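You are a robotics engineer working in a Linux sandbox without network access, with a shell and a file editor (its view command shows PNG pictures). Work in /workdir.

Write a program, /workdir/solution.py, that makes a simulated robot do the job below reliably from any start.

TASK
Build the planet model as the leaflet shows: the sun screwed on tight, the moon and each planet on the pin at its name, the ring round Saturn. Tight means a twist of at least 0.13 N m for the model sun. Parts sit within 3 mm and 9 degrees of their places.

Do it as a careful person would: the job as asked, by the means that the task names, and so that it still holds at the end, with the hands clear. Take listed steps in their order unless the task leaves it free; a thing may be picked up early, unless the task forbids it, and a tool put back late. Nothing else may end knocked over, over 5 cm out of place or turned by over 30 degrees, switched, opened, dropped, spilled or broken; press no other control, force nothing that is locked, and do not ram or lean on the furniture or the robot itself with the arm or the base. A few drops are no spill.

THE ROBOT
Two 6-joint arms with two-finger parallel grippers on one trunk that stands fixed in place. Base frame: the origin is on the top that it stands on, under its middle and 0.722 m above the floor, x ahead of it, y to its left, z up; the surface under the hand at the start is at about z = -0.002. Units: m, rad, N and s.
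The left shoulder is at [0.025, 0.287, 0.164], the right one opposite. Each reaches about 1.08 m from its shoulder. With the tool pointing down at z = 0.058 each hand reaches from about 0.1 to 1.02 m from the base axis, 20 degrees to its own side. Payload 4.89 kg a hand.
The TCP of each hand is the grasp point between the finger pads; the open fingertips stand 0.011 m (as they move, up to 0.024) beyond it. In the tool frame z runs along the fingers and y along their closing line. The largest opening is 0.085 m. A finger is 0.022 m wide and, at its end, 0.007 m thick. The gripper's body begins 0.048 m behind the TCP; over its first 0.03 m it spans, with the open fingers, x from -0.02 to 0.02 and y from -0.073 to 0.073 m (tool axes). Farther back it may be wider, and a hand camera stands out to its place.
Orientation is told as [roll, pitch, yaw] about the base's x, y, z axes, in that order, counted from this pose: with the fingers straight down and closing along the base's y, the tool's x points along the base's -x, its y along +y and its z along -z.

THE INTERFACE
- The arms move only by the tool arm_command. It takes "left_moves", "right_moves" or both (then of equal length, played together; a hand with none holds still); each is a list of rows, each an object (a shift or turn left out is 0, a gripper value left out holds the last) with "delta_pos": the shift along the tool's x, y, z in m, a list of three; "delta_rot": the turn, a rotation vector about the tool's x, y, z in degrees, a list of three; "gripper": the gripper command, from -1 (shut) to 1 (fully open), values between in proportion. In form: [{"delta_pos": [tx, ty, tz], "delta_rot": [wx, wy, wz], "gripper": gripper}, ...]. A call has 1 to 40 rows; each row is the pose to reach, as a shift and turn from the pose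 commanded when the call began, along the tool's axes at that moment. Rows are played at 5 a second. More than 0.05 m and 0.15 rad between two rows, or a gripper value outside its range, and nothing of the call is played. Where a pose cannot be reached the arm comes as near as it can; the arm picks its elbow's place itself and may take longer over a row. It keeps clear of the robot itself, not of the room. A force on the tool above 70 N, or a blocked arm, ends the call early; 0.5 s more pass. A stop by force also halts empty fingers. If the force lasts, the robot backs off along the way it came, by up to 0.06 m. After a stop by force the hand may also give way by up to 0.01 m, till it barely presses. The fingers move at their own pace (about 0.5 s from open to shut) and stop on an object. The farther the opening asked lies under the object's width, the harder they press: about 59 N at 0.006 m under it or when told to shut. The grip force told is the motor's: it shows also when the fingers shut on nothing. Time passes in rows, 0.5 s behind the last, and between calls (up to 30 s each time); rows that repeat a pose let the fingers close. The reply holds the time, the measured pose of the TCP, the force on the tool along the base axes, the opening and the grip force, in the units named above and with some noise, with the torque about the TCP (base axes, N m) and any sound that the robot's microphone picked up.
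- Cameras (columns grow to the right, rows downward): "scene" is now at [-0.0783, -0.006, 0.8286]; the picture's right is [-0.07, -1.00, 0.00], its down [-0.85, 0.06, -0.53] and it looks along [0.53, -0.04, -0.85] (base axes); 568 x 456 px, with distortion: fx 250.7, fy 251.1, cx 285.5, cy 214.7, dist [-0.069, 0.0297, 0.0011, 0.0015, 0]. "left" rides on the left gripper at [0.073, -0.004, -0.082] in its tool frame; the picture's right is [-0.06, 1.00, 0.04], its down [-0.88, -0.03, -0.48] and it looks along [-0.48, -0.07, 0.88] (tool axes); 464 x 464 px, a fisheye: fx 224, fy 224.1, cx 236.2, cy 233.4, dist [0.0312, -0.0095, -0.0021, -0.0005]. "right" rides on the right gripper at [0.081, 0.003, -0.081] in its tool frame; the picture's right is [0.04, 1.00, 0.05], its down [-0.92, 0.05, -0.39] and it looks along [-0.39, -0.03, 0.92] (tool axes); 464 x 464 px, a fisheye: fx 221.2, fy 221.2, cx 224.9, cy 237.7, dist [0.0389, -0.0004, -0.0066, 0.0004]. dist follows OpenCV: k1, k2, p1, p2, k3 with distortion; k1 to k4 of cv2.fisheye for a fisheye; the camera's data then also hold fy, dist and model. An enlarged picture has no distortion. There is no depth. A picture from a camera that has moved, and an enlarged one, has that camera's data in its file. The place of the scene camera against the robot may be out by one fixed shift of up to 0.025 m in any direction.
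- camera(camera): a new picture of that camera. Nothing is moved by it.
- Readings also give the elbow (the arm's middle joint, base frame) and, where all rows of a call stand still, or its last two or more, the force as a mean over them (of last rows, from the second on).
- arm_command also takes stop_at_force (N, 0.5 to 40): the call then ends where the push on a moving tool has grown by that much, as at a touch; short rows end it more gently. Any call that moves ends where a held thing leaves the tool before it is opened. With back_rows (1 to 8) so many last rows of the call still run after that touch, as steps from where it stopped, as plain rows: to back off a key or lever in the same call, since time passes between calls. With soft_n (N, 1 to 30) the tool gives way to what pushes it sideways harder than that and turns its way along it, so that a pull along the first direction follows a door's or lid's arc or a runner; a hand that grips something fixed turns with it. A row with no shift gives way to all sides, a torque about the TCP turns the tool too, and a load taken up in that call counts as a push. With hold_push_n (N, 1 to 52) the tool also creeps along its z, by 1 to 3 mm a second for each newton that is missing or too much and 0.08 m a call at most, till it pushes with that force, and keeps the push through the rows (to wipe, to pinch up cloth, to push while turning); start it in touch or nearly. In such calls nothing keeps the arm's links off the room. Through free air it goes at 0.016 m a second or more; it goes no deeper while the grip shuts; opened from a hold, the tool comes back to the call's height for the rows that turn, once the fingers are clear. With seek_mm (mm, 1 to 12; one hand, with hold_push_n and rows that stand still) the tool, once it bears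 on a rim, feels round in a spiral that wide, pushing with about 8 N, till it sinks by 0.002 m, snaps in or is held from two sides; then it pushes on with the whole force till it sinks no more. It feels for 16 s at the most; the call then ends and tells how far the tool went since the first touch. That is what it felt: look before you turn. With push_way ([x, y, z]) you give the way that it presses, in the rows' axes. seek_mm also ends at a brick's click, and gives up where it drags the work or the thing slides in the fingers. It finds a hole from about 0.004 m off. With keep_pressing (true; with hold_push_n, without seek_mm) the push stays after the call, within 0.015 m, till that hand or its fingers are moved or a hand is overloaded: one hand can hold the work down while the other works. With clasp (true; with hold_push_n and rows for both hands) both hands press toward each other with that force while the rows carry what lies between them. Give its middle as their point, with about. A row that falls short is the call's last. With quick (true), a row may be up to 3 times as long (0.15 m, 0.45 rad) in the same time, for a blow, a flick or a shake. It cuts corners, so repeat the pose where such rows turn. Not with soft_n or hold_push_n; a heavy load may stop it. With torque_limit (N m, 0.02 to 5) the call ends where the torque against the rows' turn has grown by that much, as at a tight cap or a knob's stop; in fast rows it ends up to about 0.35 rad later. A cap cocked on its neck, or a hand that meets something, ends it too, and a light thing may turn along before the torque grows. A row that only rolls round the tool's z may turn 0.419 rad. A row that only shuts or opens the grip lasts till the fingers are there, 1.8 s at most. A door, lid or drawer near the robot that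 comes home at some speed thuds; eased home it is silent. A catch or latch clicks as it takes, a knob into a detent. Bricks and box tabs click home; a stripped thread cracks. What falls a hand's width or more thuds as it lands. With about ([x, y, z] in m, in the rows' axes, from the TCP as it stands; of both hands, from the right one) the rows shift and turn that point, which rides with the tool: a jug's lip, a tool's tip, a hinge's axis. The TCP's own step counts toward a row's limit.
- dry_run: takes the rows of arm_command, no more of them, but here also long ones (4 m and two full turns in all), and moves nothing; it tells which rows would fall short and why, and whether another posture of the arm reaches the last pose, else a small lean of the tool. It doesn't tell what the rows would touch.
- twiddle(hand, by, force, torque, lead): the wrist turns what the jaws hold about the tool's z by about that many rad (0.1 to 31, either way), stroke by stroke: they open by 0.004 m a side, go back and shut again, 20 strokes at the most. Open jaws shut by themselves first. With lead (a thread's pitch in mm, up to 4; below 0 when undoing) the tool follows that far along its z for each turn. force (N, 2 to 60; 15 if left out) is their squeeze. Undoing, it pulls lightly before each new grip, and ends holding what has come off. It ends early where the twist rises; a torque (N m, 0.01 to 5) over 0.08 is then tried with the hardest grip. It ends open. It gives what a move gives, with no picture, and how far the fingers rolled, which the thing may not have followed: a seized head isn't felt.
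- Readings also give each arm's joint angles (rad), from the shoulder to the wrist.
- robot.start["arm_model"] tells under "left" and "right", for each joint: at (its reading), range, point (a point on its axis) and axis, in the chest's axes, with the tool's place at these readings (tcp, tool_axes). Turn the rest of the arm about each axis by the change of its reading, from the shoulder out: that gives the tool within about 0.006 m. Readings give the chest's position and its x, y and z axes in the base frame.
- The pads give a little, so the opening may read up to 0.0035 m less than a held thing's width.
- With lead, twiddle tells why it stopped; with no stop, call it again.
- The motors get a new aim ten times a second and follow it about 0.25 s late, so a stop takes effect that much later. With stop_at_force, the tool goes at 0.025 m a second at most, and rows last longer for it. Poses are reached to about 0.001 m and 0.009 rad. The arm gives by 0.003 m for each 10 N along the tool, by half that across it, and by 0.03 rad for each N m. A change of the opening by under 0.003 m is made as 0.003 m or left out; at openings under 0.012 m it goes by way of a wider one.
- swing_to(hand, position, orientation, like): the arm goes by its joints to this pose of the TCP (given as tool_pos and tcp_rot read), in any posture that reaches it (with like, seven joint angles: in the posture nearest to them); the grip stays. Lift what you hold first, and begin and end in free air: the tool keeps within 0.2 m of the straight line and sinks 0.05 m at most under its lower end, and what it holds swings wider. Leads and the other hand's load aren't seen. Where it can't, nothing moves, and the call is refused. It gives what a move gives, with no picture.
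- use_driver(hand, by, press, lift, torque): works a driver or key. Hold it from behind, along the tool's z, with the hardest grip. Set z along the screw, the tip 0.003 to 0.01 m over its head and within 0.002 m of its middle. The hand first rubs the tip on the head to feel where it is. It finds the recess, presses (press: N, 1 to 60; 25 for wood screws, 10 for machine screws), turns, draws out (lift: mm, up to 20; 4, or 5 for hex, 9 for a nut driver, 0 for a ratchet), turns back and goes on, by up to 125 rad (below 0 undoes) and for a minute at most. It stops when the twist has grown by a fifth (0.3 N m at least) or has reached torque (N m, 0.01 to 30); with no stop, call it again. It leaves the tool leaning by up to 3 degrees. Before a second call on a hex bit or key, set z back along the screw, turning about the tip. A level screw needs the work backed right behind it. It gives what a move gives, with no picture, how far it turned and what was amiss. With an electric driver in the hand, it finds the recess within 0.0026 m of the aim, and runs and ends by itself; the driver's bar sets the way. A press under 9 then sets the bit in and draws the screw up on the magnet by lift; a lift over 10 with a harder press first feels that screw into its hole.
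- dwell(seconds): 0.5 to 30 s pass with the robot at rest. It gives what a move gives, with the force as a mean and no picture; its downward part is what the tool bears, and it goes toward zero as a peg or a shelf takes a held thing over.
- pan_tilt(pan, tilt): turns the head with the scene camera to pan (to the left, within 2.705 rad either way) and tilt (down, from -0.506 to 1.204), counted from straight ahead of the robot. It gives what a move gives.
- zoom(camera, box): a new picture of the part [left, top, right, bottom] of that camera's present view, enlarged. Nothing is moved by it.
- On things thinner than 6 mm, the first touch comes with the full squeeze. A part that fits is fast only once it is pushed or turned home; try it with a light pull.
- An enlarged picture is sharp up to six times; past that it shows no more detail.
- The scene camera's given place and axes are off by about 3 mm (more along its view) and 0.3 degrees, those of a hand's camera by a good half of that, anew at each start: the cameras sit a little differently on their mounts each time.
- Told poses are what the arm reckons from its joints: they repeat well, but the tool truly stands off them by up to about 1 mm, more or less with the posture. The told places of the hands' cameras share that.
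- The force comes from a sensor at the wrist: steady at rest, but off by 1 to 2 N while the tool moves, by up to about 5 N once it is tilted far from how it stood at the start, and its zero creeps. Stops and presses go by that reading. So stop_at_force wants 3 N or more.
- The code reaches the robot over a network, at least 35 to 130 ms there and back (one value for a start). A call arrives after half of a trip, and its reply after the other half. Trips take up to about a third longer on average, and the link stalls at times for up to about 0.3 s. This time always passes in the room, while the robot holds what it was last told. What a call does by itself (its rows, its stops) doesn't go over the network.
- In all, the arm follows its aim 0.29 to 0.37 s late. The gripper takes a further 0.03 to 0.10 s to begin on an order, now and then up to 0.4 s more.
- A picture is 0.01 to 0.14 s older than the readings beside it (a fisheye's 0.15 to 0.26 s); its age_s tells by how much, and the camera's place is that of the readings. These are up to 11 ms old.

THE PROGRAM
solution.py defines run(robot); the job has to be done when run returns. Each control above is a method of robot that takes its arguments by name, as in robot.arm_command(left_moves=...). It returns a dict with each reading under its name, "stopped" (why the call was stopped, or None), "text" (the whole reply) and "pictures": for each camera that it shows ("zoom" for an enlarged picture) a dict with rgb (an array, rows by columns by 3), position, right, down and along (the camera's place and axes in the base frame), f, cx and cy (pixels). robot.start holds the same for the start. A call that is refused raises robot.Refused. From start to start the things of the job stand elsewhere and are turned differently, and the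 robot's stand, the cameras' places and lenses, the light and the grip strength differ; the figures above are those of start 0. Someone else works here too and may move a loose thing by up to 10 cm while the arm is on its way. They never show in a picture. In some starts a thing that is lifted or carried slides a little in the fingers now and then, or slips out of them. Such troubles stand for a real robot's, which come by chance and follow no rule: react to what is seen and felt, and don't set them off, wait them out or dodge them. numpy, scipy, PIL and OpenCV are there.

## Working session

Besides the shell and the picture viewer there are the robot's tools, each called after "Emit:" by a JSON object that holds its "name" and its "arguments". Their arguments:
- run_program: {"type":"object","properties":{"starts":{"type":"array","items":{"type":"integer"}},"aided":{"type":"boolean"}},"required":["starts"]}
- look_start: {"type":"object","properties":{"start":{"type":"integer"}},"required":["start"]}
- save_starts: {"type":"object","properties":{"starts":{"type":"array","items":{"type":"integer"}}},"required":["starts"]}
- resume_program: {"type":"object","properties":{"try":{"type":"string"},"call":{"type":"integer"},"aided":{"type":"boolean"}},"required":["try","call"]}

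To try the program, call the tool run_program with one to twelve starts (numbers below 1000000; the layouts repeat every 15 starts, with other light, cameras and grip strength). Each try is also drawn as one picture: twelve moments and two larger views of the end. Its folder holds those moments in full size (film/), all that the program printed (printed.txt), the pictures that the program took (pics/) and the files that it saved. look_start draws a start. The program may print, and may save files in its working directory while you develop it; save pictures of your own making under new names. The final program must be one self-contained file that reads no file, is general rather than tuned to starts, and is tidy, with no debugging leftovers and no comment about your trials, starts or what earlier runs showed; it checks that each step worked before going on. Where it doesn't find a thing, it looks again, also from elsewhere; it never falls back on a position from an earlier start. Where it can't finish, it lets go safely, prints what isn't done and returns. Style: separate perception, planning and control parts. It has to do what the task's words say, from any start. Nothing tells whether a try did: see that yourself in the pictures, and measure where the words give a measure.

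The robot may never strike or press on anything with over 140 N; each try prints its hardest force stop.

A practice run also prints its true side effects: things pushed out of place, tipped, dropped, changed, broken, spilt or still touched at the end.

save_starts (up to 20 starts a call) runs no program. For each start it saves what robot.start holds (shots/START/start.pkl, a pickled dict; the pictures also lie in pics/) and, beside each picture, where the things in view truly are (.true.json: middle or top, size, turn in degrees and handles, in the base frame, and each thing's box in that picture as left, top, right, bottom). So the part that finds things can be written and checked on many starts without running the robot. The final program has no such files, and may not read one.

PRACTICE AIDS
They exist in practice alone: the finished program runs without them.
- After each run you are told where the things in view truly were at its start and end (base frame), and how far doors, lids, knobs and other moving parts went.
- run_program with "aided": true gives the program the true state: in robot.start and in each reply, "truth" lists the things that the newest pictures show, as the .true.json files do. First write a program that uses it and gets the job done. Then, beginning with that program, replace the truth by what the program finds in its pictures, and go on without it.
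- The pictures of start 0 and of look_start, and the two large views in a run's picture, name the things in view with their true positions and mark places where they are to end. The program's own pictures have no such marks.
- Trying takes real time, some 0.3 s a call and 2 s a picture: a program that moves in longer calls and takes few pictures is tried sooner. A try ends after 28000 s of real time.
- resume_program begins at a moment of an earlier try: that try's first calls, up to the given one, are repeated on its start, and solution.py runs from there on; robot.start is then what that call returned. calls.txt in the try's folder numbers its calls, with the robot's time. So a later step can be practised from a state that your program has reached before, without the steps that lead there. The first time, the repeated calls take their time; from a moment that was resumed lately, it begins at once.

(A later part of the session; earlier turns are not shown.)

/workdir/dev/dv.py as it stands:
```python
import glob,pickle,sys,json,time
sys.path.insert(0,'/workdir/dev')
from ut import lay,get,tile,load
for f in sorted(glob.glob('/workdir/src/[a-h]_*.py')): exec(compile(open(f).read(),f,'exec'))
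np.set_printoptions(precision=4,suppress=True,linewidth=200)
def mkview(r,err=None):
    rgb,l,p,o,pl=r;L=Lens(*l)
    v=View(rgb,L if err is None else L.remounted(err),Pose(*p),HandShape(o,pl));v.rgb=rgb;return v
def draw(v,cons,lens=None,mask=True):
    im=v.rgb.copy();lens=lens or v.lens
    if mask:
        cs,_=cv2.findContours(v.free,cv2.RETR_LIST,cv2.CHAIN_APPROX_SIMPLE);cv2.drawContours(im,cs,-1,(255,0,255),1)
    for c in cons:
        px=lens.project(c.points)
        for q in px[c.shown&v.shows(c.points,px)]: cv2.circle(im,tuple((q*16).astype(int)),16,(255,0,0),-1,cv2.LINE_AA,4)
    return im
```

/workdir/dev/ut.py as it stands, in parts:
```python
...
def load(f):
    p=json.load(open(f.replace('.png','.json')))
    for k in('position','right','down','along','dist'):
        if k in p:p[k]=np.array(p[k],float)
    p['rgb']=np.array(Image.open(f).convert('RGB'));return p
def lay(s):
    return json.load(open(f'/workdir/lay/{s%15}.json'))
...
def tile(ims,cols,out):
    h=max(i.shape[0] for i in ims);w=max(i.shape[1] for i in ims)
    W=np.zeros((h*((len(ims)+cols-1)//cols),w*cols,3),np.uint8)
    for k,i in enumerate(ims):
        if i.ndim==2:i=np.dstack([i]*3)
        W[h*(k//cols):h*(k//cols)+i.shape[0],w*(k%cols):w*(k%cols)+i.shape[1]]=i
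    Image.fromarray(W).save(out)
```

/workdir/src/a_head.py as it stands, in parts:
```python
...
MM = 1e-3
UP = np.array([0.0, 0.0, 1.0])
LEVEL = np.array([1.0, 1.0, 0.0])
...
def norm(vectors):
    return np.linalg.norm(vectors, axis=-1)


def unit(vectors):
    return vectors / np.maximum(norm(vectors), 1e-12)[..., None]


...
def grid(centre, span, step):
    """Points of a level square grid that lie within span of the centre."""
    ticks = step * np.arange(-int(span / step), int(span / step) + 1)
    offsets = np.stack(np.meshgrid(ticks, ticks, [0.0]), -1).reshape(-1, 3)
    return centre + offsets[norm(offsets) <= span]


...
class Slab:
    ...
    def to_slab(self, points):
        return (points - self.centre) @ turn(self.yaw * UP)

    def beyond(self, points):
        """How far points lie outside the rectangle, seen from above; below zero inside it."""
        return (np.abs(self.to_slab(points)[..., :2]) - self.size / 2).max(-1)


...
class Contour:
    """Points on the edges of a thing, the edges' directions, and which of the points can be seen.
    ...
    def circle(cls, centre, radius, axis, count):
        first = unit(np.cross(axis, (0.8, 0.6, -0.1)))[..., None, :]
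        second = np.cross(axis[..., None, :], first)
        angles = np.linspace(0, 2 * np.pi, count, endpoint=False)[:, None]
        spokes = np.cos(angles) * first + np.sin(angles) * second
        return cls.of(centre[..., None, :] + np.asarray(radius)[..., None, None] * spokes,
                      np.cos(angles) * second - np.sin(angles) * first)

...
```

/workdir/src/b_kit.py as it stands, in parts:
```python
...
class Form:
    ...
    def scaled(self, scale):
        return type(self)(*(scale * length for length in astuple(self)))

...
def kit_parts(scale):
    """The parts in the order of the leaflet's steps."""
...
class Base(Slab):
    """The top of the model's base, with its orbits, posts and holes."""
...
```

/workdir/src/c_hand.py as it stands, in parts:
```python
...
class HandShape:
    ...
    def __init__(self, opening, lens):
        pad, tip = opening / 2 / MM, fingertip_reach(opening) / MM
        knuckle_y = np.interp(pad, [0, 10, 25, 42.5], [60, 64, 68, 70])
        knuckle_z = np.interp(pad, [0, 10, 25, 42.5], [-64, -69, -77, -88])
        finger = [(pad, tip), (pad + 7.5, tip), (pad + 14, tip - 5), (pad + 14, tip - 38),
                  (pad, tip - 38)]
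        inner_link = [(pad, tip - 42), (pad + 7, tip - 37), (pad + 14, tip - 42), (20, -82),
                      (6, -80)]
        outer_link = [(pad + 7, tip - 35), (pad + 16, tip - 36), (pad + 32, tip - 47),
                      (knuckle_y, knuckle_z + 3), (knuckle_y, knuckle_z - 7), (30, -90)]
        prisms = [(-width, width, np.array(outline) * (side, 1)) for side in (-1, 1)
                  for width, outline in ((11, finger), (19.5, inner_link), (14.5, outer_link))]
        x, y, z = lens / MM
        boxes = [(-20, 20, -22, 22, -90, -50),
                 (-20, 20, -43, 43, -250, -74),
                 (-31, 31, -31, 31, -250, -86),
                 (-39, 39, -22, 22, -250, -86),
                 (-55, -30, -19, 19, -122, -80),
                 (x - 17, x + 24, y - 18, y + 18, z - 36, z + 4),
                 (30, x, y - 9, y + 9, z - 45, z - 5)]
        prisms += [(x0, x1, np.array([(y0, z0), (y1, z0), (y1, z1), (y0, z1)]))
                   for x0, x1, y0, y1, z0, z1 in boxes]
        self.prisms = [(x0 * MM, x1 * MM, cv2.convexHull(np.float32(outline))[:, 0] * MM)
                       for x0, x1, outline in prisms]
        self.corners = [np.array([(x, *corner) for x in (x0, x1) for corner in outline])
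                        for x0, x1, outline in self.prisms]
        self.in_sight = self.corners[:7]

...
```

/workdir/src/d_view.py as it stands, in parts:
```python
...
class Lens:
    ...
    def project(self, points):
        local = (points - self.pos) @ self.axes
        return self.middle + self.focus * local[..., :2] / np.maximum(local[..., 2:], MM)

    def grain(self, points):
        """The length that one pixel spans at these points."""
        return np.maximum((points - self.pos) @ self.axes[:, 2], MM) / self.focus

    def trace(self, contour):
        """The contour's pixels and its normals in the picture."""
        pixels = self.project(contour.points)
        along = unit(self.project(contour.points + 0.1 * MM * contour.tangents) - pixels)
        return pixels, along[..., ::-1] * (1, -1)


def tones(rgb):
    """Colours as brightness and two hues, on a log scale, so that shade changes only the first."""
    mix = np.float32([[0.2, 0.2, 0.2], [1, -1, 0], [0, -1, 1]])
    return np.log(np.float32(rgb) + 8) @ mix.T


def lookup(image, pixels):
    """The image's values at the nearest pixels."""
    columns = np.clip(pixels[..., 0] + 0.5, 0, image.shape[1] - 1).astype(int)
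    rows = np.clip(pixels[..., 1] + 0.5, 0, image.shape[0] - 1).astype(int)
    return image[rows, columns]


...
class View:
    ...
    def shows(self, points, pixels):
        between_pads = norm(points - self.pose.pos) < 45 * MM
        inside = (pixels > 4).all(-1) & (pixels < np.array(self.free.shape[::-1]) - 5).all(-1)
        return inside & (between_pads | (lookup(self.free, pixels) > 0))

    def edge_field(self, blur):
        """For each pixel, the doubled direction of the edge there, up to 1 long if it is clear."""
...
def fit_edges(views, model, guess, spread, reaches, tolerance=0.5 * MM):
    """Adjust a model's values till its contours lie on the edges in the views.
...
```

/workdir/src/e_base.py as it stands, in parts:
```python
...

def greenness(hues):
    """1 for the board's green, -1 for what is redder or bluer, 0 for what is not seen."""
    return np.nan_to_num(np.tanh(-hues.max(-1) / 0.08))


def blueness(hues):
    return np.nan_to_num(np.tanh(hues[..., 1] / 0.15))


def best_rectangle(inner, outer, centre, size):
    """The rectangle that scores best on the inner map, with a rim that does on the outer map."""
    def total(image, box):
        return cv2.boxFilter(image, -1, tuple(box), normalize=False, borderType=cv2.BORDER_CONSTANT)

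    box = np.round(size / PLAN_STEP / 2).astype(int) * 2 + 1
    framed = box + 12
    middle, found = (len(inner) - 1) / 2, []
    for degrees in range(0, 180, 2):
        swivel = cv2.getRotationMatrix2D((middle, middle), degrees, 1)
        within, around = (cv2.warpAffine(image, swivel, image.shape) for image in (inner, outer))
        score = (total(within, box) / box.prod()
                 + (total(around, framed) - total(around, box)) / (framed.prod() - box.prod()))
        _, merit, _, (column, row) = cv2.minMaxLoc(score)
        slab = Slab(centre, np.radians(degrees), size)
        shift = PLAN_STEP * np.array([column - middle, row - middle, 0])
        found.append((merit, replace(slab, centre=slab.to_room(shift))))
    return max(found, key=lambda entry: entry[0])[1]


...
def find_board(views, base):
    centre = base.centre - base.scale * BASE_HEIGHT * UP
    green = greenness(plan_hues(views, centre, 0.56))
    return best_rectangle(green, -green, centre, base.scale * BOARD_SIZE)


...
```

View /workdir/pics/a.png

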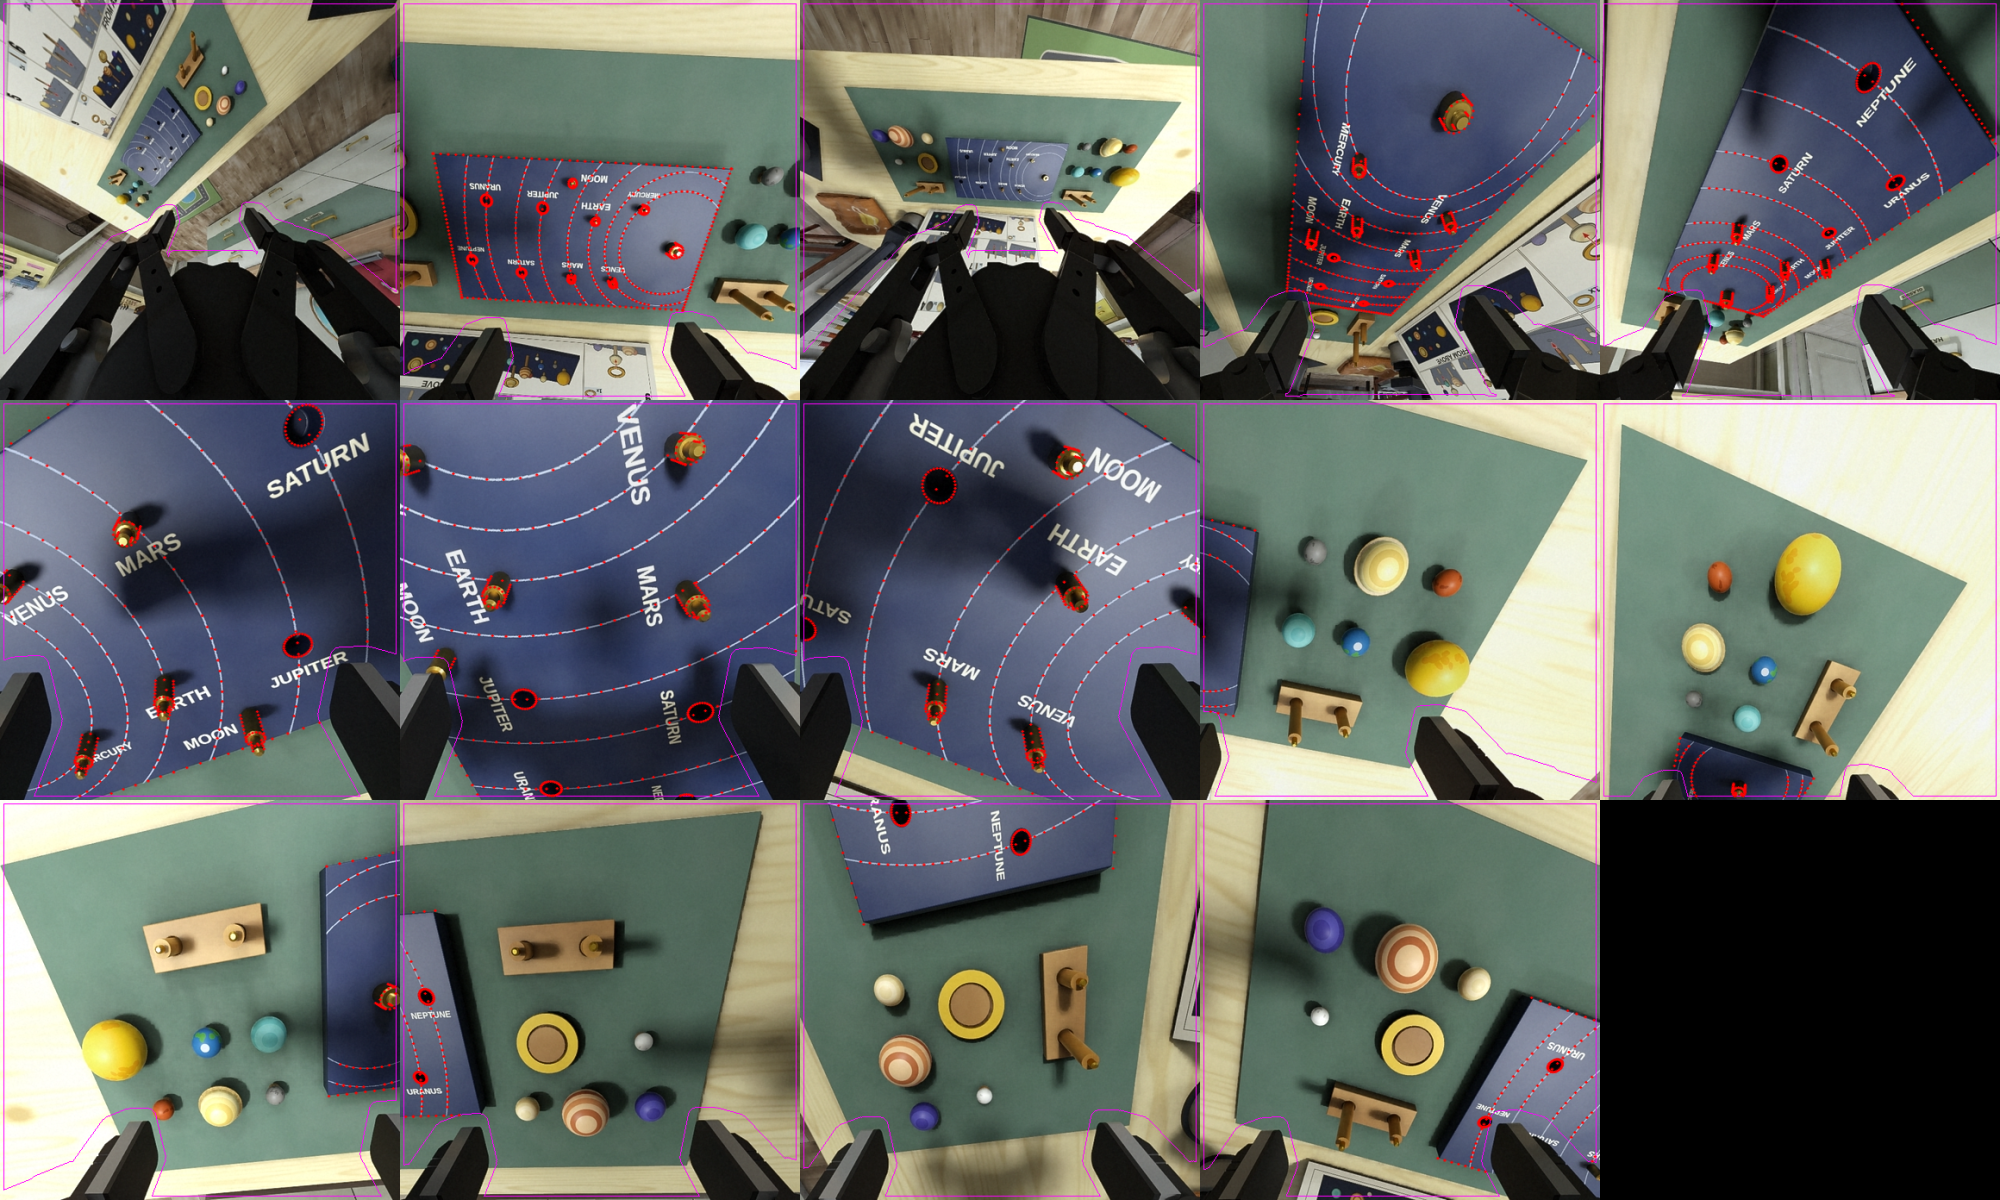

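```bash
cd /workdir && cat > src/f_parts.py <<'EOF'
# ======================================================================================
# Perception: the parts
# ======================================================================================

@dataclass(frozen=True)
class Sighting:
    centre: np.ndarray
    axis: np.ndarray
    merit: float


def colour_mismatch(views, part, centres, axis):
    """How unlike the part's hue the views are at these places; about 1 is as much as may be."""
    wanted = tones(part.colour)[1:]
    along = unit(wanted)
    leeway = np.array([0.17, 0.17]) + norm(wanted) * np.array([0.45, 0.18])
    total, count = np.zeros(len(centres)), np.zeros(len(centres))
    for view in views:
        seen = view.shows(centres, view.lens.project(centres))
        face = part.form.face(centres[seen], axis, view.lens.pos)
        gaps = lookup(view.tones, view.lens.project(face))[..., 1:] - wanted
        gaps = np.stack([gaps @ along, gaps @ (along[::-1] * (1, -1))], -1)
        total[seen] += np.median(norm(gaps / leeway), -1)
        count += seen
    return np.where(count > 0, total / np.maximum(count, 1), np.inf)


def edge_match(views, form, centres, axis, step):
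    """How well edges run along the form's contour at these places, up to 1."""
    total, count = np.zeros(len(centres)), 6
    for view in views:
        contour = form.contour(centres, axis, view.lens.pos, 18)
        pixels, normals = view.lens.trace(contour)
        shown = contour.shown & view.shows(contour.points, pixels)
        if shown.any():
            blur = 0.5 * step / np.median(view.lens.grain(contour.points[shown]))
            across, down = np.moveaxis(normals, -1, 0)
            doubled = np.stack([across * across - down * down, 2 * across * down], -1)
            total += ((lookup(view.edge_field(blur), pixels) * doubled).sum(-1) * shown).sum(-1)
            count = count + shown.sum(-1)
    return total / count


def likely_places(views, part, centres, axis, step, most):
    """The few of these places at which the views look most like the part, with their scores."""
    mismatch = colour_mismatch(views, part, centres, axis)
    centres, mismatch = centres[mismatch < 1.4], mismatch[mismatch < 1.4]
    scores = edge_match(views, part.form, centres, axis, step) - 0.15 * mismatch
    places = []
    while len(centres) and len(places) < most:
        best = centres[scores.argmax()]
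        places.append(Sighting(best, axis, scores.max()))
        apart = norm(centres - best) > 3 * step
        centres, scores = centres[apart], scores[apart]
    return places


def measure(views, part, guess, step, rise, sway):
    """Fit the part to the edges round a guess that is good to a step, a rise and a sway (rad)."""
    tilts = Contour.circle(np.zeros(3), 1.0, guess.axis, 4).points[:2]

    def axis_of(values):
        return unit(guess.axis + values[3:5] @ tilts)

    def model(values, view):
        form = part.form.scaled(values[5])
        return view.lens, form.contour(values[:3], axis_of(values), view.lens.pos, 48)

    sway = 0.0 if type(part.form) is Ball else sway
    fit = fit_edges(views, model, [*guess.centre, 0, 0, 1],
                    [3 * step, 3 * step, rise, sway, sway, 0.003],
                    [1.3 * step + 0.5 * MM, step, 0.7 * MM, 0.6 * MM])
    centre, axis = fit.values[:3], axis_of(fit.values)
    mismatch = colour_mismatch(views, part, centre[None], axis)[0]
    merit = fit.support * fit.count / (fit.count + 4) - 0.4 * max(0.0, mismatch - 0.7)
    return Sighting(centre, axis, merit)


def find_part(views, part, centres, step, axes=(UP,), rise=0.5 * MM, sway=0.02):
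    """The best sighting of the part near any of these places, or None if there is no good one."""
    guesses = [guess for axis in axes
               for guess in likely_places(views, part, centres, axis, step, 4)]
    guesses.sort(key=lambda guess: -guess.merit)
    sightings = [measure(views, part, guess, step, rise, sway) for guess in guesses[:4]]
    best = max(sightings, key=lambda sighting: sighting.merit, default=None)
    return best if best and best.merit > 0.55 else None


EOF
python - <<'EOF'
s=open('src/e_base.py').read()
a=s.index('def greenness');b=s.index('def best_rectangle')
s=s[:a]+'''def greenness(hues):
    """1 for the board's green, -1 for what is redder or bluer, 0 for what is not seen."""
    return np.nan_to_num(np.tanh(-(hues + (0.12, -0.03)).max(-1) / 0.06))


def blueness(hues):
    return np.nan_to_num(np.tanh(hues[..., 1] / 0.15))


'''+s[b:]
open('src/e_base.py','w').write(s)
s=open('src/c_hand.py').read()
s=s.replace("self.in_sight = self.corners[:7]","self.in_sight = [np.maximum(corners, (-1, -1, -0.1)) for corners in self.corners[:8]]")
open('src/c_hand.py','w').write(s)
EOF
cat > /tmp/t.py <<'EOF'
exec(open('/workdir/dev/dv.py').read())
d=pickle.load(open('runs/012_start0/data.pkl','rb'));b=Base(*d['base'])
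vs=[mkview(r,d['err'] if i<8 else None) for i,r in enumerate(d['raw'])]
board=find_board([vs[0],vs[2]],b);print(board,b.to_slab(board.centre))
parts=kit_parts(b.scale);sv=vs[8:]
G=grid(board.centre,0.45,2*MM);G=G[(board.beyond(G)<0)&(b.beyond(G)>0)]
T=np.array([t['centre'] for t in lay(0)])
for p in sorted(parts,key=lambda p:-p.form.radius-p.form.foot):
    t=time.time();C=G+(p.form.rack+p.form.foot)*UP
    gs=likely_places(sv,p,C,UP,2*MM,4);ms=[measure(sv,p,g,2*MM,2*MM,0.02) for g in gs];s=max(ms,key=lambda m:m.merit)
    p.centre,p.axis=s.centre,s.axis;i=norm((T-s.centre)*LEVEL).argmin()
    print(p.name[-12:],lay(0)[i]['name'],((s.centre-T[i])*1000)[:2].round(1),'dz',round((s.centre[2]-C[0,2])*1000,1),np.round([g.merit for g in gs],2),np.round([g.merit for g in ms],2),colour_mismatch(sv,p,s.centre[None],UP).round(2),s.axis[:2],round(time.time()-t,1))
    G=G[norm((G-s.centre)*LEVEL)>p.form.radius+5*MM]
tile([cv2.resize(draw(v,[p.form.contour(p.centre,p.axis,v.lens.pos,24) for p in parts]),(600,600),interpolation=cv2.INTER_CUBIC) for i,v in enumerate(sv)],3,'pics/a.png')
EOF
python /tmp/t.py
```

```text
Slab(centre=array([ 0.4342, -0.1216,  0.0064]), yaw=np.float64(2.2689280275926285), size=array([0.7546, 0.3018])) [ 0.0003 -0.024  -0.0189]
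d of Jupiter long rod [-1.3 -0.6] dz -0.3 [0.53 0.52 0.13 0.09] [0.72 0.68 0.28 0.28] [0.47] [0.003  0.0152] 1.4
od of Saturn long rod [-1.  -0.4] dz -0.3 [0.52 0.13 0.09 0.07] [0.68 0.28 0.28 0.24] [0.52] [-0.0081 -0.003 ] 1.1
sun model sun [-0.9 -0.4] dz 0.5 [0.77 0.35 0.32 0.32] [0.68 0.49 0.06 0.07] [0.46] [0. 0.] 0.4
Jupiter model jupiter [-0.6 -0.5] dz 1.2 [0.76 0.53 0.41 0.4 ] [0.89 0.25 0.26 0.2 ] [0.42] [0. 0.] 0.7
od of Uranus short rod [-1.   0.3] dz -0.4 [0.4  0.36 0.29 0.16] [0.75 0.67 0.36 0.27] [0.34] [-0.0206 -0.0129] 1.4
d of Neptune short rod [-1.5 -0.7] dz 0.2 [0.36 0.29 0.16 0.15] [0.67 0.36 0.25 0.25] [0.48] [ 0.0086 -0.0026] 1.4
Saturn model saturn [-1.6 -0.9] dz -0.5 [0.7  0.46 0.43 0.43] [0.67 0.22 0.25 0.22] [0.31] [-0.0057 -0.0015] 2.8
the ring planet ring [-0.7  0.2] dz 0.8 [0.84 0.35 0.33 0.29] [0.62 0.13 0.4  0.05] [0.21] [-0.0044  0.002 ] 0.6
Uranus model uranus [-0.9 -0.7] dz 0.5 [0.64 0.27 0.22 0.21] [0.87 0.   0.19 0.18] [0.24] [0. 0.] 1.5
Neptune model neptune [-1.6  0.3] dz 0.6 [0.78 0.37 0.31 0.17] [0.8  0.65 0.24 0.12] [0.47] [0. 0.] 0.4
Earth model earth [-1.1 -0.7] dz -0.2 [0.65 0.18 0.11 0.06] [ 0.64  0.24  0.11 -0.08] [0.52] [0. 0.] 0.3
Venus model venus [-0.8 -0.2] dz 0.6 [0.72 0.24 0.18 0.18] [0.97 0.18 0.28 0.2 ] [0.31] [0. 0.] 1.0
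Mars model mars [-1.  -0.5] dz 0.1 [0.74 0.28 0.11 0.09] [0.61 0.26 0.12 0.12] [0.62] [0. 0.] 0.3
Mercury model mercury [-1.5 -0.8] dz 0.4 [0.61 0.52 0.07 0.07] [0.43 0.64 0.19 0.32] [0.24] [0. 0.] 0.7
moon model moon [-0.8 -0.3] dz 0.5 [0.83 0.36 0.35 0.27] [0.93 0.31 0.3  0.27] [0.] [0. 0.] 1.6
```

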